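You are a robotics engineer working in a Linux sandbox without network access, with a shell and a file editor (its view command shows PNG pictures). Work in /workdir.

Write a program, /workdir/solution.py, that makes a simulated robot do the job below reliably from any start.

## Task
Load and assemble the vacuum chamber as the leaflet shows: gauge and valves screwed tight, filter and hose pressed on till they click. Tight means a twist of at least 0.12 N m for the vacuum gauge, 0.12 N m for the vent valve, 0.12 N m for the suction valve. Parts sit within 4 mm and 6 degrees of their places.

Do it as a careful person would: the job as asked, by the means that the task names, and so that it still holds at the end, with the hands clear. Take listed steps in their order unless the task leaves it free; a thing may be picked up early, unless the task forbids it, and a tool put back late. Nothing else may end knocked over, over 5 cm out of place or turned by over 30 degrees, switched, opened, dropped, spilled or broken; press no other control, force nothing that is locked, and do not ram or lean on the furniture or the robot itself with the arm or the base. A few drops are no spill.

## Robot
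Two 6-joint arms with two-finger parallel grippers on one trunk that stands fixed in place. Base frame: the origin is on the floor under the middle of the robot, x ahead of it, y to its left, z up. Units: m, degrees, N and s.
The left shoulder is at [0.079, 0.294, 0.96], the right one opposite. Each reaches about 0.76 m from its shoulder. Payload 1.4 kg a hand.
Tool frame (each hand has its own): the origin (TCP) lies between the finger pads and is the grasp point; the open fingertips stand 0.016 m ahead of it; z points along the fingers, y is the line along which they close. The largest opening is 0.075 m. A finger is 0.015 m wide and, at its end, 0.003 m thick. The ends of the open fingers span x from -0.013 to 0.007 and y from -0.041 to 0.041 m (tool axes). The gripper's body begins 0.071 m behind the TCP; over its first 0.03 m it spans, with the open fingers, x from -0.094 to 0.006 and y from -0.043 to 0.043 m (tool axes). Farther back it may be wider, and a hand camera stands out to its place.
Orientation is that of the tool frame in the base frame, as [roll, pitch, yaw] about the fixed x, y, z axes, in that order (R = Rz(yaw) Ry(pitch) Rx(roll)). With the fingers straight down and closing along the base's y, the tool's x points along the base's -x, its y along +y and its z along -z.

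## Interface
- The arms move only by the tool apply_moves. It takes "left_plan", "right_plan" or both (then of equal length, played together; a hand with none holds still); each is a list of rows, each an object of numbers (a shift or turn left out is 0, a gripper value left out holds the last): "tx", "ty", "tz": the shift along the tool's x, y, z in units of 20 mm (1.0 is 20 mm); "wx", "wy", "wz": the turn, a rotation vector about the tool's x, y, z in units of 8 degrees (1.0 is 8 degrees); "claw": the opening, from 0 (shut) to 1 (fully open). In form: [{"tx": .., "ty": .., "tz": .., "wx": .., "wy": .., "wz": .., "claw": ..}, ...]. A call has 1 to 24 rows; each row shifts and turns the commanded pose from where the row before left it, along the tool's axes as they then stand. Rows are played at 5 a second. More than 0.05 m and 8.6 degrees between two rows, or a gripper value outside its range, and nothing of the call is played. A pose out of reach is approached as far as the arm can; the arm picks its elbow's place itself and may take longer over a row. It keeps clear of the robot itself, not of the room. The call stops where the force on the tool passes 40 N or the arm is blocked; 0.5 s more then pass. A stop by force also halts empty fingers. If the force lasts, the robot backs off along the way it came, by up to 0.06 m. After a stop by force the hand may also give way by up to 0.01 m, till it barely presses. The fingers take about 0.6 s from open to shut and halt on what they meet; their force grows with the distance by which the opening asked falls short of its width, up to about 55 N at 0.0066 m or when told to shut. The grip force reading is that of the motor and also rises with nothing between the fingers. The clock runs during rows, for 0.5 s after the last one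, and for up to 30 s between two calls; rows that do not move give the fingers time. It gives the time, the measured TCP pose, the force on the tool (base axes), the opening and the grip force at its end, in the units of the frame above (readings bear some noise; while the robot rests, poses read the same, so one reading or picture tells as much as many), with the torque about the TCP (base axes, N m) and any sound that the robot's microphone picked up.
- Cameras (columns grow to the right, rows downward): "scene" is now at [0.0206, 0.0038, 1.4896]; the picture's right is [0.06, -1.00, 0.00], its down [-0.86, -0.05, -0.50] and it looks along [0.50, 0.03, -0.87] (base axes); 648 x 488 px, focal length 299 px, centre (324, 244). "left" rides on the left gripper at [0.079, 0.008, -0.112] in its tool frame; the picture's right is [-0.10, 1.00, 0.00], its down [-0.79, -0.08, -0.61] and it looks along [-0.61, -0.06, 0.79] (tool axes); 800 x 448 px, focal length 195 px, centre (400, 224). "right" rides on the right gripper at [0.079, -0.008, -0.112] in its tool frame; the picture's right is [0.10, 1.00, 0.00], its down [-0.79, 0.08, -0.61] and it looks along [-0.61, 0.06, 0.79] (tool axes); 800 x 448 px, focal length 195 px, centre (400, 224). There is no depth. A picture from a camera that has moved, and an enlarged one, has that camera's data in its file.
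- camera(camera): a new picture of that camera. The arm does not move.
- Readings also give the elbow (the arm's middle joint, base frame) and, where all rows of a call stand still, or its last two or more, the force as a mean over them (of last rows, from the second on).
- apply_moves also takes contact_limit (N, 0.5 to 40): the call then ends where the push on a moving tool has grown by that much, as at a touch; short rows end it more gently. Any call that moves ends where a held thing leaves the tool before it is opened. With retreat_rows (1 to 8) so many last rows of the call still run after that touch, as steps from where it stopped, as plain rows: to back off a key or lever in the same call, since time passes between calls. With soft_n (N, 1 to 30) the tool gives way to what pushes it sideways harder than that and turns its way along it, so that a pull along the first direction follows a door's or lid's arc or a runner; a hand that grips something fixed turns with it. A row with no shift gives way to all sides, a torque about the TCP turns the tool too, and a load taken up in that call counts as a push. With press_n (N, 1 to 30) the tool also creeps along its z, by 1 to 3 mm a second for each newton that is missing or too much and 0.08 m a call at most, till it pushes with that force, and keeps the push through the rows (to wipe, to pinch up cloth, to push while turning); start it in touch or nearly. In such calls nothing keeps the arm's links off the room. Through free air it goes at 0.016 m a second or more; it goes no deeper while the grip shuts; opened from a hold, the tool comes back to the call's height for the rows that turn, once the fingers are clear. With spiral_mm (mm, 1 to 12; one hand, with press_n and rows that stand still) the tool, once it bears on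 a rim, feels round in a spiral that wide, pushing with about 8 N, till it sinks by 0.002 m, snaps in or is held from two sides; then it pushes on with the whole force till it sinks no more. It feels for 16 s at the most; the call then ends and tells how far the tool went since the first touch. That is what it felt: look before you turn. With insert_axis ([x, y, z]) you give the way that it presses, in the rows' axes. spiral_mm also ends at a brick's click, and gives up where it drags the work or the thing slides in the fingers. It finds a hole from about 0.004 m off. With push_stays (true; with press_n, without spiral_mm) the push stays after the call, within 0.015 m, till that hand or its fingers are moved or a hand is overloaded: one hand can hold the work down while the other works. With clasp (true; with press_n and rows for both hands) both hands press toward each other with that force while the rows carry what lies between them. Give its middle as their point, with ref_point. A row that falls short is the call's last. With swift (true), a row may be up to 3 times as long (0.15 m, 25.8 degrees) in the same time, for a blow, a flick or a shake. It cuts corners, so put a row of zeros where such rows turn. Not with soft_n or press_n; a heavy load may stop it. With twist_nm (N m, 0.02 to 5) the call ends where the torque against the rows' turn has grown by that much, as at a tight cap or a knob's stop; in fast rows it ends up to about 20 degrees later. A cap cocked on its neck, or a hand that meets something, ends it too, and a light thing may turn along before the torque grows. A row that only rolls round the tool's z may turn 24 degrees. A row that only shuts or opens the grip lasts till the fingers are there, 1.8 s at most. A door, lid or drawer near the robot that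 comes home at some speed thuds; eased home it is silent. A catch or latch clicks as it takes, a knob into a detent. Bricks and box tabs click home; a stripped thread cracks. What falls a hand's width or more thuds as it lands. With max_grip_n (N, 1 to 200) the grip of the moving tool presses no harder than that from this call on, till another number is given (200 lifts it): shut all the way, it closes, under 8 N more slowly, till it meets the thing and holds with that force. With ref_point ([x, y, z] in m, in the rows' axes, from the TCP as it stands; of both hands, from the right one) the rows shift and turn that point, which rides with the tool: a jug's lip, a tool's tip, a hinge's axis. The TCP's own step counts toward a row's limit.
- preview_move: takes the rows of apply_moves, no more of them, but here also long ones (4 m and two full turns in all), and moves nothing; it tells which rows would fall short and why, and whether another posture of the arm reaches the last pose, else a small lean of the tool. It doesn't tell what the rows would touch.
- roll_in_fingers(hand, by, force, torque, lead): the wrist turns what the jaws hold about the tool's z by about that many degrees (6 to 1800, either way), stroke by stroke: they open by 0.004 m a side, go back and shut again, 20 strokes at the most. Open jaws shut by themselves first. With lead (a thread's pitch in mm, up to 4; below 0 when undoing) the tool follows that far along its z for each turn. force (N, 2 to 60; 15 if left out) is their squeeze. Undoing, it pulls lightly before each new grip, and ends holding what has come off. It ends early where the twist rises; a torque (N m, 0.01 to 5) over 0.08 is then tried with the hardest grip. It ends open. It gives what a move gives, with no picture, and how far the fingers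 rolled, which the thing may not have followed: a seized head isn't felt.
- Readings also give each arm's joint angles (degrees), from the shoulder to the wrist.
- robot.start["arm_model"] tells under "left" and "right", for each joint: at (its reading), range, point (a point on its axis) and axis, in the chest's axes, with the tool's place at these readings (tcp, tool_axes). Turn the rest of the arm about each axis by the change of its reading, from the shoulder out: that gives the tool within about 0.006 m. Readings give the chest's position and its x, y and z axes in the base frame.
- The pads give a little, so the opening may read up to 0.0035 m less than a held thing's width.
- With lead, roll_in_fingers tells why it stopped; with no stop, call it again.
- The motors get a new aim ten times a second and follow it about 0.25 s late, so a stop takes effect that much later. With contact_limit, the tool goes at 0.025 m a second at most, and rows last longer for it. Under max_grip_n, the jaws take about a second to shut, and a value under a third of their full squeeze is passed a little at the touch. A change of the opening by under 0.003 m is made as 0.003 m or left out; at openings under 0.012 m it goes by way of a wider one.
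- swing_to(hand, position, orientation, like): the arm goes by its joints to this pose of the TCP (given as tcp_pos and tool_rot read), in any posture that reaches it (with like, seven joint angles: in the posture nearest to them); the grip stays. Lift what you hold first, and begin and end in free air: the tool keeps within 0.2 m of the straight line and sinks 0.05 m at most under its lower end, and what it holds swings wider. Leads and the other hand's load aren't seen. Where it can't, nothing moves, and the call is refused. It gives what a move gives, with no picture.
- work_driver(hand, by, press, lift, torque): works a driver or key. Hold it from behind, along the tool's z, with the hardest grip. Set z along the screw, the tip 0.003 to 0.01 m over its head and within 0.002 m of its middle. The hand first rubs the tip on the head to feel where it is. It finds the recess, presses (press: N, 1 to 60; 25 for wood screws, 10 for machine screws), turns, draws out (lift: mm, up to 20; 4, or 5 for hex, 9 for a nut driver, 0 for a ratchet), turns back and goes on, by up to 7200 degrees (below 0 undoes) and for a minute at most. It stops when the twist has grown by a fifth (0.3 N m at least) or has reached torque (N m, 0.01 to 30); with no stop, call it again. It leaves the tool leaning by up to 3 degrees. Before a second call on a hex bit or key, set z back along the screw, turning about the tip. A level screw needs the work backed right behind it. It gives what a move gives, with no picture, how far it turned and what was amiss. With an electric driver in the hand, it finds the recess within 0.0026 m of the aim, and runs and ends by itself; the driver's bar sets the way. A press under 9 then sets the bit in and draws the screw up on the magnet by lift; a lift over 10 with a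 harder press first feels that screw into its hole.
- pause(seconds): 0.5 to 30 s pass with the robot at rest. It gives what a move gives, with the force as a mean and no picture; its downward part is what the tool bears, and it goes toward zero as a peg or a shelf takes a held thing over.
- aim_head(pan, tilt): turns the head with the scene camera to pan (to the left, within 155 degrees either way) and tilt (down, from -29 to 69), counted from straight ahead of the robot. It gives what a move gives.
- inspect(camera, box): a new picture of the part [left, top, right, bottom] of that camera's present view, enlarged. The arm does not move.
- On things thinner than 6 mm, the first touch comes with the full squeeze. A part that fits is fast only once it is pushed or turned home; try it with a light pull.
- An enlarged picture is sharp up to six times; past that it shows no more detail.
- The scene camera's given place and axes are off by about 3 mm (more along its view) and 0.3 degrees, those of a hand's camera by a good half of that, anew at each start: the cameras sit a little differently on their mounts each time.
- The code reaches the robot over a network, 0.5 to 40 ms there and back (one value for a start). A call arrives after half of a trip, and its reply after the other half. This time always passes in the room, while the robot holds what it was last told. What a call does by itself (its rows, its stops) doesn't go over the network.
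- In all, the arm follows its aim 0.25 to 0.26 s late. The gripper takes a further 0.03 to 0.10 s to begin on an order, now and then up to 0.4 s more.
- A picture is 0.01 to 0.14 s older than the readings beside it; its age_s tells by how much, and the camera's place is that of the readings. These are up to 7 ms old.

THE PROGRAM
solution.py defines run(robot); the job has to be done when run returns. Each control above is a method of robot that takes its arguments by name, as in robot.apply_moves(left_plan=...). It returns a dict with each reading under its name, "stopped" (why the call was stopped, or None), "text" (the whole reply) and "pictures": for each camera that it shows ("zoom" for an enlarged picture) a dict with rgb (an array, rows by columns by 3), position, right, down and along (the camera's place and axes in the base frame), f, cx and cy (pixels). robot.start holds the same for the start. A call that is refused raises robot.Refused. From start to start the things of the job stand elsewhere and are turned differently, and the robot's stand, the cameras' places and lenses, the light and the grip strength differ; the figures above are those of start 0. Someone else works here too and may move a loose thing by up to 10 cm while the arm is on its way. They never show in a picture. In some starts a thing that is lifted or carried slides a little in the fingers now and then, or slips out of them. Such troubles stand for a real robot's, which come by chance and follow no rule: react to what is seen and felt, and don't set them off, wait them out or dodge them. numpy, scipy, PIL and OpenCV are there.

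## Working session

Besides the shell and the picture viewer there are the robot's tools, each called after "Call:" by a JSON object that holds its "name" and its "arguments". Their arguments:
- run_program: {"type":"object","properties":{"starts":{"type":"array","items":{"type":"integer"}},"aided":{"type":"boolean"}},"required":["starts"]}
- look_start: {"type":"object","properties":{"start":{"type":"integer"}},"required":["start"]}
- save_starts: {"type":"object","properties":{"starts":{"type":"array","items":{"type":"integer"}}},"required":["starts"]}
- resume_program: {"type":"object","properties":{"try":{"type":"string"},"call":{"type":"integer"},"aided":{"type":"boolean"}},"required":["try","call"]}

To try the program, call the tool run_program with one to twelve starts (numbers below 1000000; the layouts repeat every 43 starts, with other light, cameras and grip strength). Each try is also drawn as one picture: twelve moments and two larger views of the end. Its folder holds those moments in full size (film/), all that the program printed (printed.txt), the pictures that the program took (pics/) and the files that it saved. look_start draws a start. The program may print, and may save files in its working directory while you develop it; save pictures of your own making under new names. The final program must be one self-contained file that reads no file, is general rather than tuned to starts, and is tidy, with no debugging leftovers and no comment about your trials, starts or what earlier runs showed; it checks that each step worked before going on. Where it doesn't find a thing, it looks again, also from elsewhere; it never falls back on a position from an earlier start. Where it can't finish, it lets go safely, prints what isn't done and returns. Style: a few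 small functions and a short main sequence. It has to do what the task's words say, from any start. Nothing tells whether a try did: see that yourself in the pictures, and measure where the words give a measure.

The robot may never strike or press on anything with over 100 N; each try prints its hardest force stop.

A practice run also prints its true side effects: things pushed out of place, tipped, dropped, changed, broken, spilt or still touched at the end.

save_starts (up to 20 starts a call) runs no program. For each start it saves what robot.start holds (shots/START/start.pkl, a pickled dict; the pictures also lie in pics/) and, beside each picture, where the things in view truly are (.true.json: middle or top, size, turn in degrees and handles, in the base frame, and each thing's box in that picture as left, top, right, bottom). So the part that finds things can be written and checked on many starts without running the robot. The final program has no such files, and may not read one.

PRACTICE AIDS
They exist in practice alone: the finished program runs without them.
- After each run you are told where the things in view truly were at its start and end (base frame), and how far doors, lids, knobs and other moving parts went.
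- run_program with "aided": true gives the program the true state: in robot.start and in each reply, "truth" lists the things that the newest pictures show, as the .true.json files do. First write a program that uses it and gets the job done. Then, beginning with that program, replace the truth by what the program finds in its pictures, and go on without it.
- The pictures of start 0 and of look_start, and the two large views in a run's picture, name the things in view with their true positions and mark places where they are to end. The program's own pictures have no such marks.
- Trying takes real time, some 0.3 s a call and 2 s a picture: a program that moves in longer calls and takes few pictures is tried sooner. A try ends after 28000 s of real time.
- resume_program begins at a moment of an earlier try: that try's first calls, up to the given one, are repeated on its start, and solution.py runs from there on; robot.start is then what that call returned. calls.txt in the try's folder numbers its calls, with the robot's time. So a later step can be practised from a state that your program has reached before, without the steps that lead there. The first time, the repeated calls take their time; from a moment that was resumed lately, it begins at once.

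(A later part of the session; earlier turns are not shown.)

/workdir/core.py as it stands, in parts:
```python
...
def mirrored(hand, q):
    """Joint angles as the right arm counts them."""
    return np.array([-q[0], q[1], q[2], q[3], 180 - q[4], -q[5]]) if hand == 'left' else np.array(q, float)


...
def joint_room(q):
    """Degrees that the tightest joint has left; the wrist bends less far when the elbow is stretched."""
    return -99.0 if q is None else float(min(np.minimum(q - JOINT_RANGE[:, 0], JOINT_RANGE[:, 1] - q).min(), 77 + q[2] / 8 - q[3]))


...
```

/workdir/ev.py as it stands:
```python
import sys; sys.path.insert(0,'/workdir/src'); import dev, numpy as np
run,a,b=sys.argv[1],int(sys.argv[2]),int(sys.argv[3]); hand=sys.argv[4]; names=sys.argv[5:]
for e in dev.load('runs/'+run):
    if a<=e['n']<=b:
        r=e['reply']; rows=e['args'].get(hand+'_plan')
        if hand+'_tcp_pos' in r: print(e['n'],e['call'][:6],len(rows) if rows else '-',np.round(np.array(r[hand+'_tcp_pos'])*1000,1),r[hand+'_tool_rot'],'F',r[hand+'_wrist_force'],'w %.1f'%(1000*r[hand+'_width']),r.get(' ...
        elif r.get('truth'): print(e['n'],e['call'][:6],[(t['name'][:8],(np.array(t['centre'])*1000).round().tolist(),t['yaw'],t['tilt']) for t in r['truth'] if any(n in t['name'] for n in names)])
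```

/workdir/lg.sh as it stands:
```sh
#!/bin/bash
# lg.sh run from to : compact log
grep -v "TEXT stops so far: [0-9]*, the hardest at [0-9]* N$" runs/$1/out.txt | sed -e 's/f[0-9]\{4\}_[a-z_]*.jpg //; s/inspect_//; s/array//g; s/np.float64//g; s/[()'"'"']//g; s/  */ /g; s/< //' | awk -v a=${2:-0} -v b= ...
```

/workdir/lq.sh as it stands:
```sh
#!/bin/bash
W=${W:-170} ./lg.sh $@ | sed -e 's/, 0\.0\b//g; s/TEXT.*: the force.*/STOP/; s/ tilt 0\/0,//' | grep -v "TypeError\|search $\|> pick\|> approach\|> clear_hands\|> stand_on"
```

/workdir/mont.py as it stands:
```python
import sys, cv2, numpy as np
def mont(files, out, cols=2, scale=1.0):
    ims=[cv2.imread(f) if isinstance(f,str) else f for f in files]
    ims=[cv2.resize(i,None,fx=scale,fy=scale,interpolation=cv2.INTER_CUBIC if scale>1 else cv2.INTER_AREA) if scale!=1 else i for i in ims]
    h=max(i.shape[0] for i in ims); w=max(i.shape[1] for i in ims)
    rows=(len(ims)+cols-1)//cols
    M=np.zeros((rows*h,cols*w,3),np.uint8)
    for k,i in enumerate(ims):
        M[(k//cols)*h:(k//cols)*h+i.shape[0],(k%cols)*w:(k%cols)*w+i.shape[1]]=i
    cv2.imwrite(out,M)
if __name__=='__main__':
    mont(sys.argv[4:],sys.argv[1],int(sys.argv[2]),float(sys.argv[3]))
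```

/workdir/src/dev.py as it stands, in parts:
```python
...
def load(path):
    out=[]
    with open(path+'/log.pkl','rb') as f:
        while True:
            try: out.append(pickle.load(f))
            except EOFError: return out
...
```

```bash
cd /workdir && W=200 ./lq.sh 035_start2 170 204; W=200 ./lq.sh 035_start2 465 690
```

```text
[170 375s] survey pump ? leaf 21 pot 4 hold 8 gaug 5 suct 5 vent 6 filt 5 coup 6
[170 375s] STATE 170 gauge
[172 410s] part right gauge [0.64], [-0.7 -3.4 -2.7] tilt 180/180
[172 410s] approach gauge right [ 588. -167. 754.] pitch 40 yaw 43 cost 2.2 open 72 hold [ 2.9 -5. 31.1] -> right [ 334. -236. 775.] pitch -35 yaw -80
[175 422s] part right gauge [0.63], [-0.4 -4.6 -3. ] tilt 179/180
[179 428s] load right [0.67], [-0.9 -5.6 -0. ] tilt 178/179, w 46.7
[179 428s] > lay_down right
[181 436s] load right [0.68], [ 0. -6.4 1.3] tilt 106/106, w 46.7
[191 462s] TROUBLE in part the gauge is not where it was
[191 462s] part left gauge [0.03], [-20. 11. 10.9] tilt 105/68
[191 462s] TROUBLE in approach the gauge is not where it was
[191 462s] TROUBLE in stand_on the gauge is not where it was
[204 475s] survey pump ? leaf 11 pot 4 hold 8 gaug 4 suct 5 vent 6 filt 5 coup 6
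[204 475s] STATE 204 suction valve
[465 971s] > true_up lid
[465 971s] DONE vent valve
[465 971s] STATE 465 gauge
[467 976s] part right gauge [0.88], [ 0.4 -3.6 -0.2] tilt 68/68
[467 976s] approach gauge right [ 311. -286. 765.] pitch 38 yaw -42 cost 0.7 open 72 hold [ 0. 0. 38.] -> right [421. -69. 887.] pitch -30 yaw -64
[470 984s] part right gauge [0.9], [ 0.7 -4.2 -0.3] tilt 68/68
[474 990s] load right [0.91], [-0.2 -3.8 0.7] tilt 68/68, w 46.4
[474 990s] > line_up right lid
[476 995s] load right [0.85], [ 0.1 -3.2 1.2] tilt 3/2, w 46.4
[477 995s] chamber right lid [0.54], [-0.6 -3.6 20.9] yaw -91.0/-91.0, rel [ 2.7 58.9 58.5]
[482 1006s] load right [0.85], [-1.1 -3.3 1.8] w 46.4
[483 1006s] chamber right lid [0.55], [-1.3 -4.4 22.5] yaw -91.0/-91.0, rel [-1.3 57.1 31.6]
[490 1022s] load right [0.71], [-1.1 -1.4 4.8] tilt 16/12, w 46.4
[491 1022s] chamber right lid [0.57], [-1.1 -3.6 22.9] yaw -91.0/-91.0, rel [-21.8 105.1 9.1]
[491 1022s] TROUBLE in line_up a pose is out of the right arms reach
[491 1022s] TROUBLE in stand_on a pose is out of the right arms reach
[491 1022s] > put_back right
[493 1031s] TEXT the right forearm leant on something, up to 6 N
[494 1035s] STOP
[507 1043s] survey pump ? leaf 11 pot 6 hold 8 gaug 5 filt 4 coup 6
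[507 1043s] STATE 507 gauge
[509 1060s] part right gauge [0.84], [-1.3 -5.5 -0.3] tilt 68/68
[509 1060s] approach gauge right [ 320. -306. 765.] pitch 8 yaw -17 cost 0.3 open 72 hold [ 0. 0. 38.] -> right [420. -68. 888.] pitch -60 yaw -67
[512 1067s] part right gauge [0.85], [-0.5 -6.7 -0.1] tilt 68/68
[516 1073s] load right [0.82], [ 0.2 -6.4 1.7] tilt 69/68, w 46.4
[516 1073s] > line_up right lid
[518 1078s] load right [0.8], [-0.2 -2.9 1.8] tilt 2/2, w 46.4
[519 1078s] chamber right lid [0.47, 0.73], [-0.4 -3.6 23.2] yaw -91.3/-92.0, rel [ 3.4 57.8 53.9]
[524 1093s] load right [0.81], [-0.4 -4.3 1.3] tilt 0/1, w 46.4
[525 1093s] chamber right lid [0.46, 0.55], [ 0.5 -4.4 23. ] yaw -91.5/-92.0, rel [-1.5 55.1 34.5]
[525 1093s] TROUBLE in line_up a pose is out of the right arms reach
[525 1093s] TROUBLE in stand_on a pose is out of the right arms reach
[525 1093s] > put_back right
[529 1104s] STOP
[542 1113s] survey pump ? leaf 11 pot 6 hold 8 gaug 5 filt 6 coup 6
[542 1113s] STATE 542 gauge
[544 1129s] part right gauge [0.85], [-0.7 -6.9 1. ] tilt 69/68
[544 1129s] approach gauge right [ 314. -321. 765.] pitch 9 yaw -6 cost 0.3 open 72 hold [ 0. 0. 38.] -> right [420. -68. 888.] pitch -60 yaw -74
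[547 1137s] part right gauge [0.82], [-0.3 -6.5 1. ] tilt 69/68
[551 1143s] load right [0.82], [-0.4 -5.4 1. ] tilt 69/69, w 46.4
[551 1143s] > line_up right lid
[553 1148s] load right [0.81], [-1.1 -3. 2.1] tilt 2/2, w 46.4
[554 1148s] chamber right lid [0.49, 0.57], [-1. -4.1 23.2] yaw -91.1/-92.0, rel [ 2.2 58.5 55.1]
[561 1164s] load right [0.74], [-1.7 -3.9 2.9] tilt 11/10, w 46.4
[562 1164s] chamber right lid [0.5, 0.75], [-1. -4.9 23.1] yaw -91.6/-92.0, rel [-10.6 80.8 18.5]
[562 1164s] TROUBLE in line_up a pose is out of the right arms reach
[562 1164s] TROUBLE in stand_on a pose is out of the right arms reach
[562 1164s] > put_back right
[565 1173s] STOP
[578 1181s] survey pump ? leaf 11 pot 6 hold 8 gaug 5 filt 6 coup 6
[578 1181s] STATE 578 gauge
[580 1199s] part right gauge [0.84], [-0.6 -7.1 0.9] tilt 69/68
[580 1199s] approach gauge right [ 310. -326. 765.] pitch 9 yaw -1 cost 0.3 open 72 hold [ 0. 0. 38.] -> right [419. -68. 888.] pitch -60 yaw -74
[583 1206s] part right gauge [0.83], [-0.4 -7.1 0.9] tilt 69/68
[587 1212s] load right [0.83], [ 0.3 -5.8 0.6] tilt 69/69, w 46.4
[587 1212s] > line_up right lid
[589 1217s] load right [0.82], [-1.5 -2.5 1.5] tilt 1/1, w 46.4
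[590 1217s] chamber right lid [0.47, 0.66], [-0.9 -3.8 23.1] yaw -91.2/-92.0, rel [ 3.8 57.9 55.7]
[594 1229s] load right [0.83], [-0.1 -3.3 1.4] tilt 0/1, w 46.4
[595 1229s] chamber right lid [0.48, 0.5], [-0.2 -3.8 23. ] yaw -91.3/-92.0, rel [-0.7 55.3 33.7]
[601 1242s] load right [0.83], [-0.7 -3.9 2.5] tilt 0/1, w 46.4
[602 1242s] chamber right lid [0.53, 0.41], [-1.1 -4.5 22.9] yaw -91.2/-92.0, rel [-0.8 57.5 33.8]
[602 1242s] TROUBLE in line_up a pose is out of the right arms reach
[602 1242s] TROUBLE in stand_on a pose is out of the right arms reach
[602 1242s] > put_back right
[606 1254s] STOP
[619 1261s] survey pump ? leaf 11 pot 6 hold 8 gaug 5 filt 6 coup 6
[619 1261s] STATE 619 gauge
[621 1279s] part right gauge [0.85], [-1. -7.5 0.9] tilt 68/68
[621 1279s] approach gauge right [ 308. -345. 765.] pitch 8 yaw 15 cost 0.3 open 72 hold [ 0. 0. 38.] -> right [419. -68. 888.] pitch -60 yaw -73
[624 1287s] part right gauge [0.83], [-1. -7.7 1. ] tilt 68/68
[628 1293s] load right [0.83], [-0.4 -6.8 1.5] tilt 69/69, w 46.4
[628 1293s] > line_up right lid
[630 1298s] load right [0.82], [-1.6 -3.2 2.3] tilt 2/2, w 46.4
[631 1298s] chamber right lid [0.51, 0.78], [-1.4 -3.7 23. ] yaw -91.2/-92.0, rel [ 3.7 59.5 53.6]
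[635 1310s] load right [0.82], [ 0.7 -3.9 1.4] tilt 0/1, w 46.4
[636 1310s] chamber right lid [0.51, 0.33], [ 0.6 -3.9 21.4] yaw -91.6/-92.0, rel [-0.4 53.1 34.3]
[638 1314s] load right [0.83], [ 1.4 -3.1 1.9] tilt 0/1, w 46.4
[639 1314s] chamber right lid [0.51, 0.45], [ 0.4 -3.3 21.2] yaw -91.7/-92.0, rel [ 1.2 56.1 33. ]
[642 1322s] load right [0.82], [-0.1 -2.9 1.9] tilt 0/1, w 46.4
[643 1322s] chamber right lid [0.48, 0.88], [ 0.4 -3.1 22.6] yaw -91.5/-92.0, rel [ 0.2 56.6 32.5]
[647 1326s] load right [0.82], [ 0.3 -3. 1.6] tilt 1/2, w 46.4
[648 1326s] chamber right lid [0.5, 0.84], [ 0.4 -2.9 22.5] yaw -91.5/-92.0, rel [-0.9 60.3 29.3]
[650 1329s] > line_up right lid
[652 1331s] load right [0.82], [ 0.5 -4.2 2.7] tilt 1/0, w 46.4
[653 1331s] chamber right lid [0.49, 0.79], [ 0.8 -4.1 22.4] yaw -91.6/-92.0, rel [ 0.8 56.7 47.5]
[656 1339s] load right [0.82], [-0.6 -3.7 1.6] tilt 0/1, w 46.4
[657 1339s] chamber right lid [0.5, 0.82], [-0.7 -4.2 22.3] yaw -91.3/-92.0, rel [ 0.2 58.1 33.6]
[659 1343s] load right [0.82], [ 1.2 -3.6 1.5] tilt 0/1, w 46.4
[660 1343s] chamber right lid [0.48, 0.87], [ 0.6 -3.6 22.1] yaw -91.6/-92.0, rel [ 0.5 54.5 33.6]
[662 1347s] load right [0.82], [-1.6 -3.6 1.4] tilt 0/1, w 46.4
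[663 1347s] chamber right lid [0.51, 0.84], [-1.7 -3.8 22.1] yaw -91.3/-92.0, rel [ 0.4 58.3 33.6]
[666 1355s] load right [0.82], [ 1.1 -3.3 2.1] tilt 0/1, w 46.4
[667 1355s] chamber right lid [0.51, 0.6], [ 0.4 -3.1 20.7] yaw -91.7/-92.0, rel [ 0.6 53.7 33.7]
[672 1369s] TROUBLE in stand_on a pose is out of the right arms reach
[672 1369s] > put_back right
[674 1371s] STOP
[687 1379s] survey pump ? leaf 11 pot 5 hold 7 gaug 6 filt 6 coup 6
[687 1379s] STATE 687 gauge
[689 1399s] part right gauge [0.66], [ 0.1 -3.4 0. ] tilt 68/68
[689 1399s] approach gauge right [ 609. -230. 764.] pitch 22 yaw 8 cost 0.4 open 72 hold [ 0. 0. 38.] -> right [ 298. -267. 767.] pitch 22 yaw 99
```

```bash
cd /workdir && cat > ev2.py <<'E'
import sys; sys.path.insert(0,'/workdir/src'); import dev, numpy as np
from core import *
run,a,b=sys.argv[1],int(sys.argv[2]),int(sys.argv[3]); hand=sys.argv[4]
for e in dev.load('runs/'+run):
    if a<=e['n']<=b:
        r=e['reply']; rows=e['args'].get(hand+'_plan')
        if hand+'_tcp_pos' in r and e['call'][:4] not in('insp','came'):
            q=mirrored(hand,np.delete(r[hand+'_joint angles'],2))
            print(e['n'],e['call'][:6],len(rows) if rows else '-',np.round(np.array(r[hand+'_tcp_pos'])*1000,1),'q',q.round(1),'room %.0f'%joint_room(q),'F',r[hand+'_wrist_force'],'w %.1f'%(1000*r[hand+'_width']),r.get('stopped') or '',[l for l in r['text'].split('\n') if 'reach' in l or 'short' in l or 'leant' in l] or '')
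E
python ev2.py 035_start2 474 492 right; python ev2.py 035_start2 516 526 right;  python ev2.py 035_start2 551 562 right; python ev2.py 035_start1 288 303 left
```

```text
475 apply_ 19 [416.7 -60.3 916.8] q [18.4 39.5 74.9 69.4 62.6 78.8] room 17 F [-0.2, 0.2, 0.4] w 46.4  
478 apply_ 11 [411.8 -59.5 889.3] q [19.8 52.4 59.4 81.5 64.4 63.7] room 3 F [-5.3, -0.6, -1.1] w 46.4  
479 apply_ 10 [414.7 -59.8 889.2] q [19.4 53.5 57.8 82.6 63.7 63.6] room 2 F [-3.7, -0.2, -1.6] w 46.4  
480 apply_ 10 [414.6 -58.3 894.6] q [19.6 52.9 57.4 82.9 64.  63.7] room 1 F [-1.6, -1.8, -1.3] w 46.4  
481 apply_ 10 [414.7 -58.5 891.1] q [19.6 53.2 57.6 82.6 63.9 63.6] room 2 F [-1.9, -1.0, -1.2] w 46.4  
484 apply_ 12 [455.  -44.4 869.3] q [21.5 66.3 34.2 85.9 68.1 49.9] room -5 F [1.4, 0.5, -1.1] w 46.4  
485 apply_ 10 [462.5 -40.6 880.7] q [21.5 66.  31.9 86.  67.8 50. ] room -5 F [-4.2, -1.5, -0.5] w 46.4  
486 apply_ 10 [464.3 -40.2 881.7] q [21.5 66.7 30.  86.8 67.8 49.8] room -6 F [-0.7, -0.1, -0.2] w 46.4  
487 apply_ 10 [462.6 -41.2 875.1] q [21.5 67.5 30.3 86.8 68.  49.9] room -6 F [-4.9, -1.7, -0.5] w 46.4  
488 apply_ 10 [457.9 -42.2 872.3] q [21.5 67.1 31.8 86.9 67.9 50.1] room -6 F [2.8, 0.8, -0.1] w 46.4  
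489 apply_ 10 [455.5 -44.3 865.6] q [21.5 67.  33.7 86.1 68.1 50. ] room -5 F [4.3, 1.2, -0.4] w 46.4  
492 apply_ 1 [453.9 -44.8 867.2] q [21.5 66.7 34.1 86.2 68.  50. ] room -5 F [-5.5, -2.3, -1.4] w 46.4  
517 apply_ 20 [415.1 -59.9 913.6] q [11.5 41.4 91.5 52.8 31.2 80.7] room 29 F [-0.1, 0.3, 0.3] w 46.4  
520 apply_ 15 [411.5 -58.2 887.2] q [11.8 44.5 93.3 48.7 30.7 81.6] room 29 F [-2.3, 0.9, 0.1] w 46.4  
521 apply_ 15 [415.  -57.  893.8] q [11.7 43.8 93.1 48.3 30.2 82. ] room 28 F [-0.9, -0.2, -0.3] w 46.4  
522 apply_ 15 [413.  -56.4 893.3] q [11.9 44.1 93.1 48.7 29.9 81.5] room 28 F [-0.8, -0.5, 1.1] w 46.4  
523 apply_ 15 [414.2 -56.5 894. ] q [11.8 43.9 93.1 48.5 29.9 82.1] room 28 F [1.1, 0.3, 0.2] w 46.4  
526 apply_ 4 [414.4 -56.1 923.5] q [11.9 40.7 91.2 53.7 29.9 81.9] room 28 F [-0.6, -0.3, -2.1] w 46.4  
552 apply_ 21 [413.9 -58.4 916. ] q [12.3 47.8 78.8 69.2 33.9 69.3] room 18 F [0.3, -0.1, 0.5] w 46.4  
555 apply_ 12 [430.4 -52.2 878.3] q [14.  67.5 49.4 87.8 38.4 48. ] room -5 F [-6.9, -0.8, 0.2] w 46.4  
556 apply_ 10 [429.9 -51.4 878.5] q [14.1 67.6 49.3 87.9 38.3 47.7] room -5 F [-2.5, 1.1, 0.0] w 46.4  
557 apply_ 10 [430.4 -53.4 878.3] q [13.9 67.5 49.5 87.9 38.4 47.7] room -5 F [-1.9, 0.2, 0.4] w 46.4  
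558 apply_ 10 [431.7 -53.5 878.3] q [13.9 67.6 48.7 88.  38.9 47.7] room -5 F [-1.3, 0.3, 1.7] w 46.4  
559 apply_ 10 [429.9 -51.9 878.3] q [14.  67.6 49.6 87.9 38.  47.9] room -5 F [1.0, 0.3, 2.0] w 46.4  
560 apply_ 10 [429.9 -52.6 878. ] q [14.  67.6 49.4 88.  38.2 47.6] room -5 F [-0.3, 0.3, 1.5] w 46.4  
289 apply_ 1 [552.5  18.  883.7] q [-26.2  62.2  33.9  61.5 112.8  46. ] room 10 F [5.7, -3.1, 3.2] w 46.2  
290 apply_ 2 [552.1  17.7 884.3] q [-26.3  62.1  34.   61.5 112.9  45.9] room 10 F [-3.2, 1.4, -0.5] w 58.3  
291 apply_ 2 [553.4  18.9 898. ] q [-26.1  63.7  27.6  66.2 112.9  46.1] room 4 F [-5.4, 1.9, -0.1] w 58.3  
292 apply_ 21 [553.   22.2 919.1] q [-39.1  62.   31.5  66.7  42.5 -66.5] room 8 F [-1.1, 0.7, 0.0] w 68.3  
296 apply_ 10 [550.2  19.4 897.7] q [-39.6  64.4  31.6  66.5  42.2 -67.3] room 8 F [4.3, -4.8, -0.1] w 68.3  
297 apply_ 10 [541.3  22.2 892.7] q [-40.   65.5  30.   70.2  41.9 -68.1] room 6 F [3.1, -2.8, -0.5] w 68.3  
298 apply_ 10 [540.1  20.6 898.9] q [-40.2  65.   29.7  70.7  41.9 -68.4] room 6 F [4.8, -3.9, 0.6] w 68.3  
299 apply_ 10 [541.   20.9 893.7] q [-40.1  66.   28.7  70.9  42.1 -68. ] room 5 F [3.9, -4.6, 1.0] w 68.3  
300 apply_ 10 [541.   21.7 887. ] q [-40.   67.1  28.   71.3  42.1 -68.3] room 4 F [4.3, -4.4, 0.2] w 68.3  
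301 apply_ 10 [543.1  19.8 899.4] q [-40.   64.5  30.7  69.2  42.  -68. ] room 7 F [-2.0, 1.8, -0.8] w 68.3  
302 apply_ 3 [557.7   7.5 915.7] q [-40.   63.6  29.9  64.7  42.1 -68.1] room 6 F [2.2, -2.9, 1.0] w 68.3  
303 apply_ 2 [564.9   2.3 921.6] q [-39.9  62.4  31.7  61.1  42.1 -68.1] room 8 F [1.8, -2.3, 0.0] w 0.0  
```

```bash
cd /workdir && W=200 ./lq.sh 035_start6 211 265; W=200 ./lq.sh 035_start6 380 502;  W=200 ./lq.sh 035_start6 614 660
```

```text
[211 459s] survey pump ? leaf 26 pot 3 hold 7 gaug 5 suct 7 vent 8 filt 6 coup 9
[211 459s] STATE 211 gauge
[213 491s] part right gauge [0.75], [-3.6 -1.4 2.2] tilt 4/0
[215 497s] part right gauge [0.86], [-3.1 -1.3 1.5] tilt 1/0
[217 503s] part right gauge [0.75], [-2.2 -0.9 1.9] tilt 4/0
[217 503s] approach gauge right [519. -63. 780.] pitch -43 yaw -76 cost 1.5 open 61 hold [ 0. 0. 38.] -> right [442. -87. 886.] pitch -40 yaw -85
[220 512s] part right gauge [0.74], [-2.6 -0.2 1.6] tilt 2/0
[224 517s] load right [0.77], [-0.6 -1.8 3.8] tilt 4/1, w 46.7
[224 517s] > line_up right lid
[226 521s] load right [0.83], [ 0.3 -2. 1.2] tilt 3/5, w 46.7
[227 521s] chamber right lid [0.62], [-1.6 -2.2 5.9] yaw -94.9/-95.0, rel [-1.3 48.9 45.8]
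[234 537s] load right [0.79], [ 0.7 -2.7 2.8] tilt 7/2, w 46.7
[235 537s] chamber right lid [0.63], [-1.9 -2.4 5.9] yaw -94.8/-95.0, rel [-0.4 57.6 36.6]
[239 549s] load right [0.81], [-2.4 0.1 1.8] tilt 2/5, w 46.7
[240 549s] chamber right lid [0.64], [-3.8 -0.9 6. ] yaw -94.7/-95.0, rel [ 1.6 56.8 32.3]
[244 560s] load right [0.82], [-0.8 -1.3 1. ] tilt 1/4, w 46.7
[245 560s] chamber right lid [0.63], [-1.9 -2.3 6. ] yaw -94.8/-95.0, rel [-2.1 53.9 32.5]
[247 564s] load right [0.8], [-1. -1.8 1.1] tilt 1/4, w 46.7
[248 564s] chamber right lid [0.65], [-1.8 -2.1 5.8] yaw -94.9/-95.0, rel [-0. 55.7 33.8]
[248 564s] TROUBLE in stand_on a pose is out of the right arms reach
[248 564s] > put_back right
[251 572s] STOP
[265 581s] search gauge 0.37 [33.5 -6.2 -3.5] tilt 70/0
[265 581s] survey pump ? leaf 26 pot 2 hold 7 gaug 34 suct 7 vent 8 filt 6 coup 9
[265 581s] STATE 265 suction valve
[380 791s] > true_up lid
[380 791s] DONE suction valve
[380 791s] STATE 380 vent valve
[383 800s] part right vent valve [0.69], [-4.3 -7.2 1.5] tilt 88/91
[383 800s] approach vent valve right [ 516. -485. 763.] pitch 28 yaw 67 cost 3.2 open 31 hold [-4.8 9.2 36. ] -> right [ 351. -137. 885.] pitch -60 yaw -89
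[386 810s] part right vent valve [0.75], [-4.2 -6.8 -0. ] tilt 90/91
[388 814s] TEXT stopped in row 1 right hand: the held thing left the tool; the commanded pose is now the measured one
[389 814s] TROUBLE in pick the fingers missed the vent valve
[389 814s] TROUBLE in stand_on the fingers missed the vent valve
[402 822s] search gauge 0.37 [33.2 -6.5 -3.8] tilt 69/0
[402 822s] survey pump ? leaf 26 pot 4 hold 47 gaug 33 vent 7 filt 6 coup 9
[402 822s] > look_from left
[411 848s] search gauge 0.37 [33.2 -6.5 -3.8] tilt 69/0
[411 848s] > look_from right
[421 863s] search gauge 0.37 [33.2 -6.5 -3.8] tilt 69/0
[421 863s] > look_from left
[432 875s] search gauge 0.76 [-9.6 8.7 0.1] tilt 0/0
[432 875s] STATE 432 gauge
[436 894s] part right gauge [0.19], [24.3 0.4 -0.7] tilt 49/0
[438 898s] part right gauge [0.44], [21. -0.2 1.9] tilt 56/0
[438 898s] approach gauge right [528. -70. 780.] pitch 5 yaw -4 cost 2.9 open 72 hold [-5.3 1.1 42.5] -> right [440. -94. 891.] pitch -50 yaw -88
[438 898s] TROUBLE in pick a pose is out of the right arms reach
[438 898s] TROUBLE in stand_on a pose is out of the right arms reach
[452 909s] search gauge 0.37 [33.2 -6.5 -3.8] tilt 69/0
[452 909s] survey pump ? leaf 26 pot 4 hold 47 gaug 33 vent 7 filt 6 coup 9
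[452 909s] STATE 452 vent valve
[454 938s] part right vent valve [0.73], [-4.6 -5.2 -0.3] tilt 90/91
[454 938s] approach vent valve right [ 513. -481. 757.] pitch 40 yaw 64 cost 3.1 open 48 hold [-3.2 6.1 35.8] -> right [ 345. -122. 884.] pitch -50 yaw 141
[456 943s] part right vent valve [0.7], [-5.1 -7. -0.4] tilt 90/91
[458 948s] TEXT stopped in row 2 right hand: the held thing left the tool; the commanded pose is now the measured one
[459 949s] TROUBLE in pick the fingers missed the vent valve
[459 949s] TROUBLE in stand_on the fingers missed the vent valve
[472 957s] search gauge 0.37 [33.3 -6.5 -3.8] tilt 69/0
[472 957s] survey pump ? leaf 26 pot 4 hold 48 gaug 33 vent 7 filt 6 coup 9
[472 957s] > look_from left
[481 984s] search gauge 0.37 [33.3 -6.5 -3.8] tilt 69/0
[481 984s] > look_from right
[491 1000s] search gauge 0.37 [33.3 -6.5 -3.8] tilt 69/0
[491 1000s] > look_from left
[502 1013s] search gauge 0.75 [-10.2 8.4 0.1] tilt 0/0
[502 1013s] STATE 502 gauge
[614 1195s] > true_up lid
[614 1195s] DONE gauge
[614 1195s] STATE 614 vent valve
[617 1203s] part right vent valve [0.74], [-5. -6.2 -0. ] tilt 90/91
[617 1203s] approach vent valve right [ 517. -471. 756.] pitch 40 yaw 69 cost 3.2 open 48 hold [-2.5 4.8 26.5] -> right [ 355. -135. 875.] pitch -50 yaw -88
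[619 1209s] part right vent valve [0.73], [-4.8 -6.4 -0.4] tilt 90/91
[621 1214s] TEXT stopped in row 1 right hand: the held thing left the tool; the commanded pose is now the measured one
[622 1215s] TROUBLE in pick the fingers missed the vent valve
[622 1215s] TROUBLE in stand_on the fingers missed the vent valve
[635 1223s] survey pump ? leaf 26 pot 3 hold 48 vent 8 filt 6 coup 9
[635 1223s] STATE 635 vent valve
[637 1251s] part right vent valve [0.73], [-4.6 -7.3 0.6] tilt 90/91
[637 1251s] approach vent valve right [ 524. -458. 758.] pitch 40 yaw 75 cost 3.2 open 48 hold [-3.2 6.1 13.8] -> right [ 354. -137. 862.] pitch -50 yaw -98
[639 1256s] part right vent valve [0.71], [-5.4 -7.5 0.3] tilt 90/91
[643 1262s] load right [0.69], [-5.1 -5.6 0.4] tilt 90/90, w 21.5
[643 1262s] > line_up right lid
[646 1271s] load right [0.7], [-2.1 -1.1 0.4] tilt 1/2, w 21.5
[647 1271s] chamber right lid [0.68], [-2.8 -1.6 22.2] yaw -95.2/-95.0, rel [ 52.5 -25.2 53.6]
[651 1282s] load right [0.69], [-1.6 -2.9 0.8] tilt 0/1, w 21.5
[652 1282s] chamber right lid [0.67], [-2. -3. 22.3] yaw -95.1/-95.0, rel [ 46.6 -29.3 32.9]
[655 1290s] load right [0.7], [-1.2 -3.1 0.8] tilt 0/1, w 21.5
[656 1290s] chamber right lid [0.67], [-2.1 -3.1 22.5] yaw -95.1/-95.0, rel [ 48.4 -27.9 31.7]
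[660 1294s] load right [0.7], [-0.8 -3. 1.7] tilt 1/0, w 21.5
```

```bash
cd /workdir && python mont.py v/m.jpg 3 0.6 runs/035_start6/f0226_load_gauge.jpg runs/035_start6/f0234_load_gauge.jpg runs/035_start6/f0247_load_gauge.jpg runs/035_start6/f0386_part_vent_valve.jpg runs/035_start6/f0456_part_vent_valve.jpg runs/035_start6/f0436_part_gauge.jpg; python ev2.py 035_start6 384 389 right; python ev2.py 035_start6 455 459 right; python ev2.py 035_start6 618 622 right; python ev.py 035_start6 386 391 right vent holder
```

```text
384 apply_ 15 [ 517.6 -478.   790.2] q [-25.7  61.4  54.9  66.6  62.5 -94.9] room 17 F [0.3, -0.9, 0.2] w 30.7  
385 apply_ 15 [ 519.  -478.3  787.7] q [-25.7  62.   54.3  66.5  62.4 -94.8] room 17 F [-1.1, -0.7, 1.2] w 30.7  
387 apply_ 6 [ 517.9 -477.6  772.2] q [-26.6  63.4  55.6  64.4  59.6 -95.4] room 20 F [0.1, -0.8, 4.8] w 30.7  
388 apply_ 2 [ 522.7 -476.8  778.9] q [-26.8  63.1  54.9  64.6  58.  -95.2] room 19 F [2.9, -0.8, -0.4] w 0.0 stopped in row 1 (right hand): the held thing left the tool; the commanded pose is now the measured one 
389 swing_ - [ 523.2 -476.9  778.9] q [-26.8  63.1  55.   64.4  58.  -95.2] room 19 F [3.9, -2.1, 0.1] w 0.0  
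455 apply_ 15 [ 518.1 -473.7  787.9] q [-29.4  61.6  57.9  64.3  50.  -95.6] room 20 F [0.5, 0.5, 1.4] w 48.1  
457 apply_ 7 [ 518.2 -474.   771.2] q [-30.   63.   59.7  60.9  48.1 -95.5] room 22 F [2.4, -3.0, 5.7] w 48.1  
458 apply_ 2 [ 521.1 -472.3  778.4] q [-30.2  62.5  59.6  61.2  46.5 -95.4] room 23 F [-0.2, 0.3, 0.0] w 0.0 stopped in row 2 (right hand): the held thing left the tool; the commanded pose is now the measured one 
459 swing_ - [ 521.1 -472.5  778.7] q [-30.2  62.4  59.6  61.2  46.4 -95.4] room 23 F [0.8, -1.9, -0.3] w 0.0  
618 apply_ 15 [ 520.6 -463.8  788.2] q [ -28.1   64.6   51.9   70.7   50.6 -100.8] room 13 F [0.4, 0.3, 0.0] w 47.6  
620 apply_ 7 [ 521.1 -465.1  771. ] q [ -28.4   66.4   52.6   68.3   49.8 -100.8] room 15 F [-1.1, -0.6, 6.4] w 47.8  
621 apply_ 2 [ 526.4 -460.   779. ] q [ -28.7   66.1   52.5   68.4   46.3 -100.7] room 15 F [0.9, -0.5, 0.2] w 0.0 stopped in row 1 (right hand): the held thing left the tool; the commanded pose is now the measured one 
622 swing_ - [ 526.8 -460.4  778.9] q [ -28.7   66.1   52.5   68.3   46.3 -100.7] room 15 F [0.2, 0.3, 0.4] w 0.0  
386 inspec [('vent val', [525.0, -470.0, 750.0], -24.0, 91), ('fittings', [478.0, -342.0, 752.0], -92.0, 0)]
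387 apply_ 6 [ 517.9 -477.6  772.2] [179.2, 30.6, -112.4] F [0.1, -0.8, 4.8] w 30.7  {'contact_limit': 12}
388 apply_ 2 [ 522.7 -476.8  778.9] [-179.9, 32.1, -112.3] F [2.9, -0.8, -0.4] w 0.0 stopped in row 1 (right hand): the held thing left the tool; the commanded pose is now the measured one {'max_grip_n': 45}
389 swing_ - [ 523.2 -476.9  778.9] [-179.7, 32.1, -112.2] F [3.9, -2.1, 0.1] w 0.0  {'hand': 'right', 'position': [0.5227, -0.4768, 0.7789], 'orientation': [-179.9, 32.1, -112.3], 'like': [-26.8, 63.1, 0.0, 54.9, 64.6, 58.0, -95.2]}
390 apply_ 1 [ 523.  -477.   778.7] [-179.8, 32.1, -112.3] F [0.8, 0.0, 1.2] w 0.0  
391 apply_ 2 [ 523.  -477.   778.7] [-179.8, 32.1, -112.3] F [0.9, -0.1, 0.6] w 11.9  {'max_grip_n': 200}
```

View /workdir/v/m.jpg

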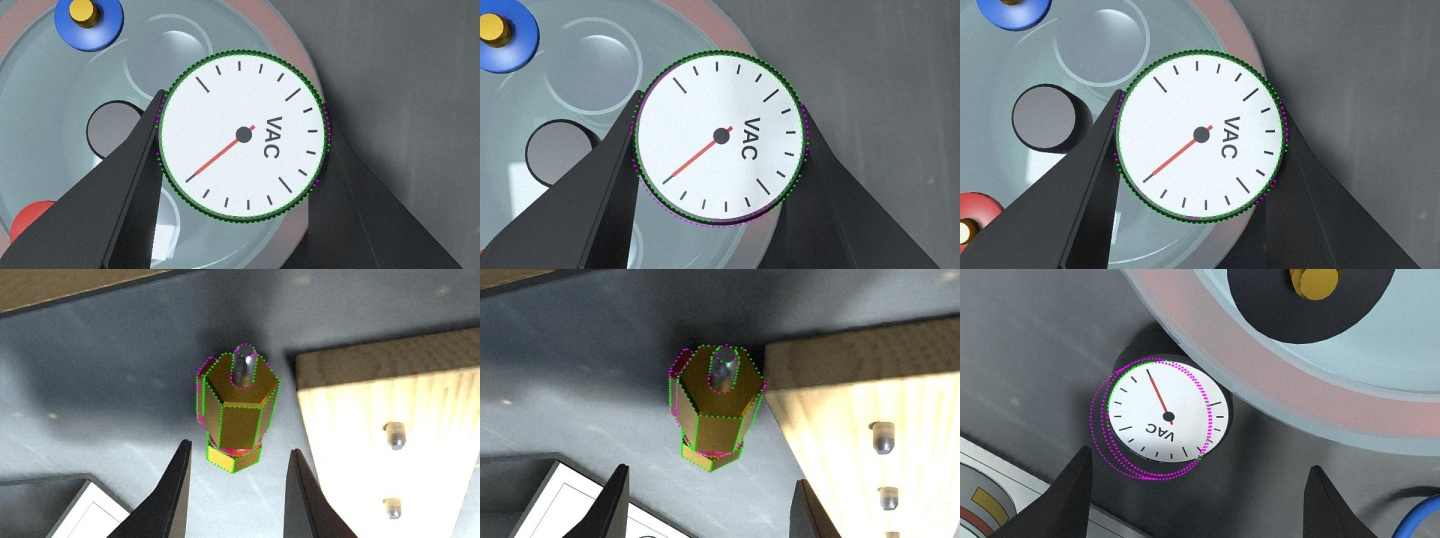

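```bash
cd /workdir && W=180 ./lq.sh 035_start6 753 950 | grep -v "> line_up" | awk 'NR<45 || NR>100'
```

```text
[753 1431s] > true_up lid
[753 1431s] DONE vent valve
[753 1431s] STATE 753 filter
[755 1440s] part right filter [0.8], [-4.1 -4.2 1. ] tilt 94/92
[755 1440s] approach filter right [ 402. -407. 759.] pitch -4 yaw -53 cost 1.7 open 42 hold [-8.8 -2.1 20. ] -> right [ 298. -241. 760.] pitch -2 yaw 120
[757 1447s] part right filter [0.8], [-4.3 -4.5 1.5] tilt 94/92
[761 1453s] load right [0.7], [-4.2 -3.5 1. ] tilt 94/92, w 16.8
[761 1453s] > lay_down right
[763 1459s] load right [0.64], [-1.5 -1.9 1.6] tilt 93/90, w 16.8
[772 1481s] part right filter [0.78], [-5. -5.4 -1.2] tilt 92/93
[772 1481s] approach filter right [ 295. -257. 756.] pitch 42 yaw 79 cost 2.4 open 42 hold [-7.7 -2.2 26.7] -> right [ 347. -126. 920.] pitch -50 yaw 140
[775 1490s] part right filter [0.77], [-4.6 -4. -1.3] tilt 93/93
[779 1496s] load right [0.71], [-4.9 -4.2 -4.5] tilt 72/92, w 16.8
[781 1502s] load right [0.68], [ 4.7 -12.9 2.7] tilt 2/20, w 16.8
[782 1502s] chamber right lid [0.69], [-0.7 -5.4 24.3] yaw -95.5/-95.0, rel [ 50.4 -24.4 109.9]
[788 1520s] load right [0.76], [ 8.4 -15.5 -0.7] tilt 2/22, w 16.8
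[789 1520s] chamber right lid [0.67], [-0.9 -5.2 24.3] yaw -95.6/-95.0, rel [ 50.8 -23.5 86.5]
[791 1524s] load right [0.8], [ 13.1 -18.1 -3.4] tilt 2/23, w 16.8
[792 1524s] chamber right lid [0.67], [-0.3 -5.9 24.2] yaw -95.7/-95.0, rel [ 49.8 -23.3 86.9]
[794 1528s] load right [0.83], [ 17.5 -19.6 -4.3] tilt 2/25, w 16.8
[795 1528s] chamber right lid [0.67], [-0.4 -5.8 24.1] yaw -95.7/-95.0, rel [ 49.5 -23. 88. ]
[798 1536s] load right [0.84], [ 21.2 -20.8 -5. ] tilt 2/26, w 16.8
[799 1536s] chamber right lid [0.68], [-0.2 -5.8 24.3] yaw -95.6/-95.0, rel [ 49.7 -23.3 88.2]
[804 1546s] load right [0.75], [ 10.3 -38.8 12.3] tilt 4/30, w 16.8
[805 1546s] chamber right lid [0.72], [-1.6 -6.7 24.3] yaw -95.3/-95.0, rel [ 50.2 -26.5 75.5]
[809 1551s] load right [0.88], [ 26.8 -23.4 -3.4] tilt 3/27, w 16.8
[810 1551s] chamber right lid [0.68], [-0.9 -4.9 24.3] yaw -95.4/-95.0, rel [ 51. -27. 86.8]
[812 1555s] load right [0.87], [ 30.2 -28.8 -6.8] tilt 2/30, w 16.8
[813 1555s] chamber right lid [0.67], [ 0.1 -6.3 24.3] yaw -95.6/-95.0, rel [ 51.6 -25.4 87.4]
[816 1562s] load right [0.85], [ 32. -30.6 -9. ] tilt 2/33, w 16.8
[817 1562s] chamber right lid [0.66], [-0.4 -5.3 24.2] yaw -95.5/-95.0, rel [ 52. -24.2 88.3]
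[821 1574s] load right [0.87], [ 36.4 -34.2 -11.1] tilt 2/34, w 16.8
[822 1574s] chamber right lid [0.67], [ 0.1 -6.1 24.2] yaw -95.7/-95.0, rel [ 50.9 -24.2 89.2]
[826 1585s] load right [0.86], [ 38.8 -35.6 -12.8] tilt 2/36, w 16.8
[827 1585s] chamber right lid [0.67], [ 0.1 -5.4 23. ] yaw -95.6/-95.0, rel [ 51. -23.9 89.7]
[832 1595s] load right [0.81], [ 10.5 -60.8 4.5] tilt 2/38, w 16.8
[833 1595s] chamber right lid [0.72], [-1.7 -7.4 23.8] yaw -95.3/-95.0, rel [ 52.5 -24.3 77.1]
[837 1600s] load right [0.69], [ 46.7 -37.1 -0.5] tilt 1/40, w 16.8
[838 1600s] chamber right lid [0.67], [-1.5 -5. 24. ] yaw -95.5/-95.0, rel [ 51.7 -23.6 98.9]
[842 1611s] load right [0.86], [ 51.5 -42.2 -8.1] tilt 2/41, w 16.8
[843 1611s] chamber right lid [0.66], [-0.2 -6.6 23.8] yaw -95.6/-95.0, rel [ 50.4 -23.9 83.6]
[848 1626s] load right [0.85], [ 55. -44. -14.8] tilt 2/43, w 16.8
[849 1626s] chamber right lid [0.67], [-0. -6.6 23.7] yaw -95.6/-95.0, rel [ 50.3 -23.7 86. ]
[853 1637s] load right [0.85], [ 58. -44.8 -18.1] tilt 2/44, w 16.8
```

```bash
cd /workdir && W=180 ./lq.sh 035_start15 143 290
```

```text
[143 313s] sits left gasket pot True, [0.64], [-2.5 -5.4 6.1] [-0.4, 0.5, 0. ]
[143 313s] DONE gasket
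[143 313s] STATE 143 lid
[147 326s] part right lid [0.75], [-0.4 -8.3 6.4] tilt 1/0
[147 326s] approach lid right [ 270. -310. 779.] pitch -1 yaw 93 cost 1.0 open 49 hold [ 0. -0. 36.] -> right [342. -70. 864.] pitch 0 yaw 89
[150 335s] part right lid [0.75], [-0.1 -9.1 6.6] tilt 1/0
[154 340s] load right [0.69], [-0.1 -8.6 7.1] tilt 1/1, w 24.4
[154 340s] > line_up right gasket
[156 345s] load right [0.72], [-0.6 -7.3 7.2] tilt 1/1, w 24.4
[157 345s] chamber right gasket [0.58, 0.58, 0.73, 0.7], [-0.8 -6. 8. ] yaw -51.0/-142.0, rel [-44.4 30.8 43.3]
[161 357s] load right [0.72], [-1. -6.1 7.2] tilt 0/1, w 24.4
[162 357s] chamber right gasket [0.0], [-0.8 -6. 8. ] yaw -51.0/-142.0, rel [-0. -0.2 19.2]
[167 362s] chamber right gasket [0.0], [-0.8 -6. 4.4] yaw -51.0/-142.0, None
[168 362s] sits right lid gasket True, [0.73], [-1.4 -5.5 7.9] [-1.5, -0.5, 0. ]
[168 362s] DONE lid
[178 368s] survey pump ? leaf 24 pot 6 hold 10 gaug 7 suct 6 vent 6 filt 4 coup 11
[178 368s] STATE 178 gauge
[178 368s] TROUBLE in approach no hand can take the gauge toward its place
[178 368s] TROUBLE in stand_on no hand can take the gauge toward its place
[178 368s] > shift_aside gauge
[178 368s] > move_roughly
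[202 428s] survey pump ? leaf 24 pot 6 hold 10 gaug 5 suct 6 vent 6 filt 4 coup 11
[202 428s] STATE 202 suction valve
[204 463s] part right suction valve [0.78], [ 0.8 -5.9 2.1] tilt 90/91
[206 471s] part right suction valve [0.77], [ 0.8 -5.9 6.2] tilt 91/91
[206 471s] approach suction valve right [ 482. -282. 776.] pitch -41 yaw 87 cost 1.7 open 48 hold [-1.5 2.7 32.6] -> right [314. -23. 884.] pitch 50 yaw 68
[209 480s] part right suction valve [0.77], [ 1. -4.3 8. ] tilt 90/91
[213 486s] load right [0.75], [ 1.3 -4.4 9.6] tilt 90/92, w 26.1
[213 486s] > line_up right lid
[215 492s] load right [0.76], [-0.2 -6.8 2.8] tilt 1/2, w 26.1
[216 492s] chamber right lid [0.75], [-1.9 -4.5 4.7] yaw -91.2/-91.0, rel [-46.6 -25.8 56.7]
[223 513s] load right [0.75], [ 0.3 -6.7 2.3] tilt 2/3, w 26.1
[224 513s] chamber right lid [0.72], [-1.5 -4.4 4.8] yaw -90.4/-90.0, rel [-57.1 -18.6 38.1]
[227 521s] load right [0.74], [ 0.1 -6.2 2.4] tilt 0/1, w 26.1
[228 521s] chamber right lid [0.71], [-1.6 -4.5 4.8] yaw -90.2/-90.0, rel [-48. -27.3 34.2]
[232 526s] load right [0.72], [-3. -6.9 3.2] w 26.1
[233 526s] chamber right lid [0.59], [-2.4 -3.9 4.8] yaw -90.3/-90.0, rel [-46.1 -29. 28. ]
[235 530s] > line_up right lid
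[237 531s] load right [0.73], [-0.8 -4.6 3.1] tilt 4/3, w 26.1
[238 531s] TROUBLE in chamber the lid is not where it was
[238 531s] chamber right lid [0.11], [ 6.6 1.1 -2.2] tilt 0/3, yaw -90.3/-89.0, rel [-41.6 -36.5 34.9]
[238 531s] TROUBLE in line_up the lid is not where it was
[238 531s] TROUBLE in stand_on the lid is not where it was
[238 531s] > put_back right
[241 541s] STOP
[255 550s] survey pump ? leaf 24 pot 5 hold 8 gaug 5 suct 38 vent 6 filt 4 coup 11
[255 550s] STATE 255 vent valve
[257 579s] part right vent valve [0.74], [-3.2 -7.4 1.5] tilt 90/91
[257 579s] approach vent valve right [ 520. -473. 759.] pitch 40 yaw 21 cost 2.0 open 48 hold [-3.2 6.1 35.8] -> right [ 311. -123. 885.] pitch -50 yaw -83
[259 584s] part right vent valve [0.73], [-2.5 -7.5 1.4] tilt 90/91
[263 590s] load right [0.71], [-1.3 -7. 2.4] tilt 90/90, w 25.8
[263 590s] > line_up right lid
[266 597s] load right [0.75], [-3.9 -2.2 2.1] tilt 1/1, w 25.8
[267 597s] chamber right lid [0.3, 0.56], [-148.4 158.5 63.9] tilt 0/14, yaw -89.1/54.0, rel [ 50.2 -26.7 59.8]
[270 604s] load right [0.73], [-3.1 -3.2 2. ] tilt 0/1, w 25.8
[271 604s] chamber right lid [0.38], [-148. 156.4 64.2] tilt 0/14, yaw -88.9/54.0, rel [ 46.5 -28.8 33.4]
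[273 609s] load right [0.74], [-3.7 -3.3 1.9] tilt 0/1, w 25.8
[274 609s] chamber right lid [0.38], [-148. 156.5 64.3] tilt 0/14, yaw -88.7/54.0, rel [ 48.6 -28.5 33.2]
[278 613s] load right [0.7], [-2.2 -2.6 2. ] tilt 4/3, w 25.8
[279 613s] chamber right lid [0.38], [-147.1 156.8 65.4] tilt 0/14, yaw -88.7/54.0, rel [ 55.9 -35. 12.3]
[281 616s] > line_up right lid
[283 617s] load right [0.75], [-3.6 -2.4 2.8] tilt 1/1, w 25.8
[284 617s] chamber right lid [0.37], [-148.3 156. 65.6] tilt 0/14, yaw -87.7/54.0, rel [ 47.6 -31.1 49.8]
[287 624s] load right [0.75], [-2.8 -2.9 2. ] tilt 0/1, w 25.8
[288 624s] chamber right lid [0.39], [-148.1 156.3 64.2] tilt 0/14, yaw -87.6/54.0, rel [ 49.5 -28.4 34.4]
[290 629s] load right [0.75], [-4. -3.1 1.5] tilt 0/1, w 25.8
```

```bash
cd /workdir && ls; grep -l "spiral" -r --include=*.py . | head; grep -l spiral runs/*/calls.txt | head; python mont.py v/m.jpg 3 0.6 runs/035_start6/f0775_part_filter.jpg runs/035_start6/f0779_load_filter.jpg runs/035_start6/f0812_load_filter.jpg runs/035_start15/f0227_load_suction_valve.jpg runs/035_start15/f0232_load_suction_valve.jpg runs/035_start15/f0233_base_lid.jpg; python ev.py 035_start15 225 240 right suction lid
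```

```text
build.py
c1.py
c2.py
c3.py
c4.py
c5.py
c6.py
c7.py
c8.py
c9.py
case.py
cl.py
core.py
d1.py
d2.py
d3.py
d4.py
d5.py
drift.py
ed.py
ev.py
ev2.py
hooks.py
kp.py
lag.py
lg.sh
lq.sh
m1.py
mock.py
mont.py
off.py
old
p1.py
p2.py
p3.py
p4.py
p5.py
p6.py
p7.py
par.sh
pics
q1.py
q2.py
q3.py
r1.py
r2.py
r3.py
r4.py
refine.py
rows.py
runs
scans.py
shots
solution.py
src
start0
v
x1.py
x2.py
x3.py
x4.py
x5.py
x6.py
xr.py
225 apply_ 15 [312.2 -15.5 894.9] [-179.1, 54.0, -76.4] F [0.0, 0.1, 0.2] w 26.1  
226 apply_ 15 [310.7 -19.  893.3] [179.1, 53.3, -78.1] F [0.0, -1.4, -0.1] w 26.1  
227 inspec [('chamber ', [342.0, -65.0, 842.0], -90.0, 0), ('suction ', [312.0, -15.0, 882.0], -99.0, 1)]
228 inspec [('chamber ', [342.0, -65.0, 842.0], -90.0, 0), ('suction ', [312.0, -15.0, 882.0], -99.0, 1)]
229 apply_ 6 [309.4 -18.7 886.2] [178.9, 53.4, -77.8] F [-2.7, -3.0, 3.0] w 26.1  
230 apply_ 9 [304.3 -15.9 886.8] [176.5, 53.0, -118.7] F [-1.5, -4.9, 7.9] w 26.1  
231 apply_ 1 [304.3 -15.6 888.1] [176.5, 53.2, -118.5] F [-1.9, -2.5, -0.4] w 26.1  
232 inspec [('chamber ', [341.0, -64.0, 842.0], -90.0, 0), ('suction ', [312.0, -14.0, 875.0], -137.0, 0)]
233 inspec [('chamber ', [341.0, -64.0, 842.0], -90.0, 0), ('suction ', [312.0, -14.0, 875.0], -137.0, 0)]
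234 apply_ 9 [310.5 -20.2 887.5] [179.3, 52.9, -77.8] F [1.1, 0.1, -4.4] w 26.1  
235 apply_ 3 [303.3 -26.6 895.1] [175.3, 51.2, -81.1] F [0.4, 0.3, -6.4] w 26.1  
236 apply_ 3 [301.3 -22.5 894.5] [174.0, 50.7, -83.3] F [2.0, -0.1, -6.1] w 26.1  
237 inspec [('chamber ', [332.0, -69.0, 849.0], -89.0, 3), ('suction ', [303.0, -20.0, 882.0], -100.0, 3)]
238 inspec [('chamber ', [332.0, -69.0, 849.0], -89.0, 3), ('suction ', [303.0, -20.0, 882.0], -100.0, 3)]
239 apply_ 4 [294.  -27.4 906. ] [169.9, 48.4, -86.7] F [0.4, -0.9, -7.2] w 26.1  
240 apply_ 21 [ 480.7 -272.7  829.5] [-170.1, -37.8, -100.6] F [-0.1, 0.5, 7.7] w 24.4  
```

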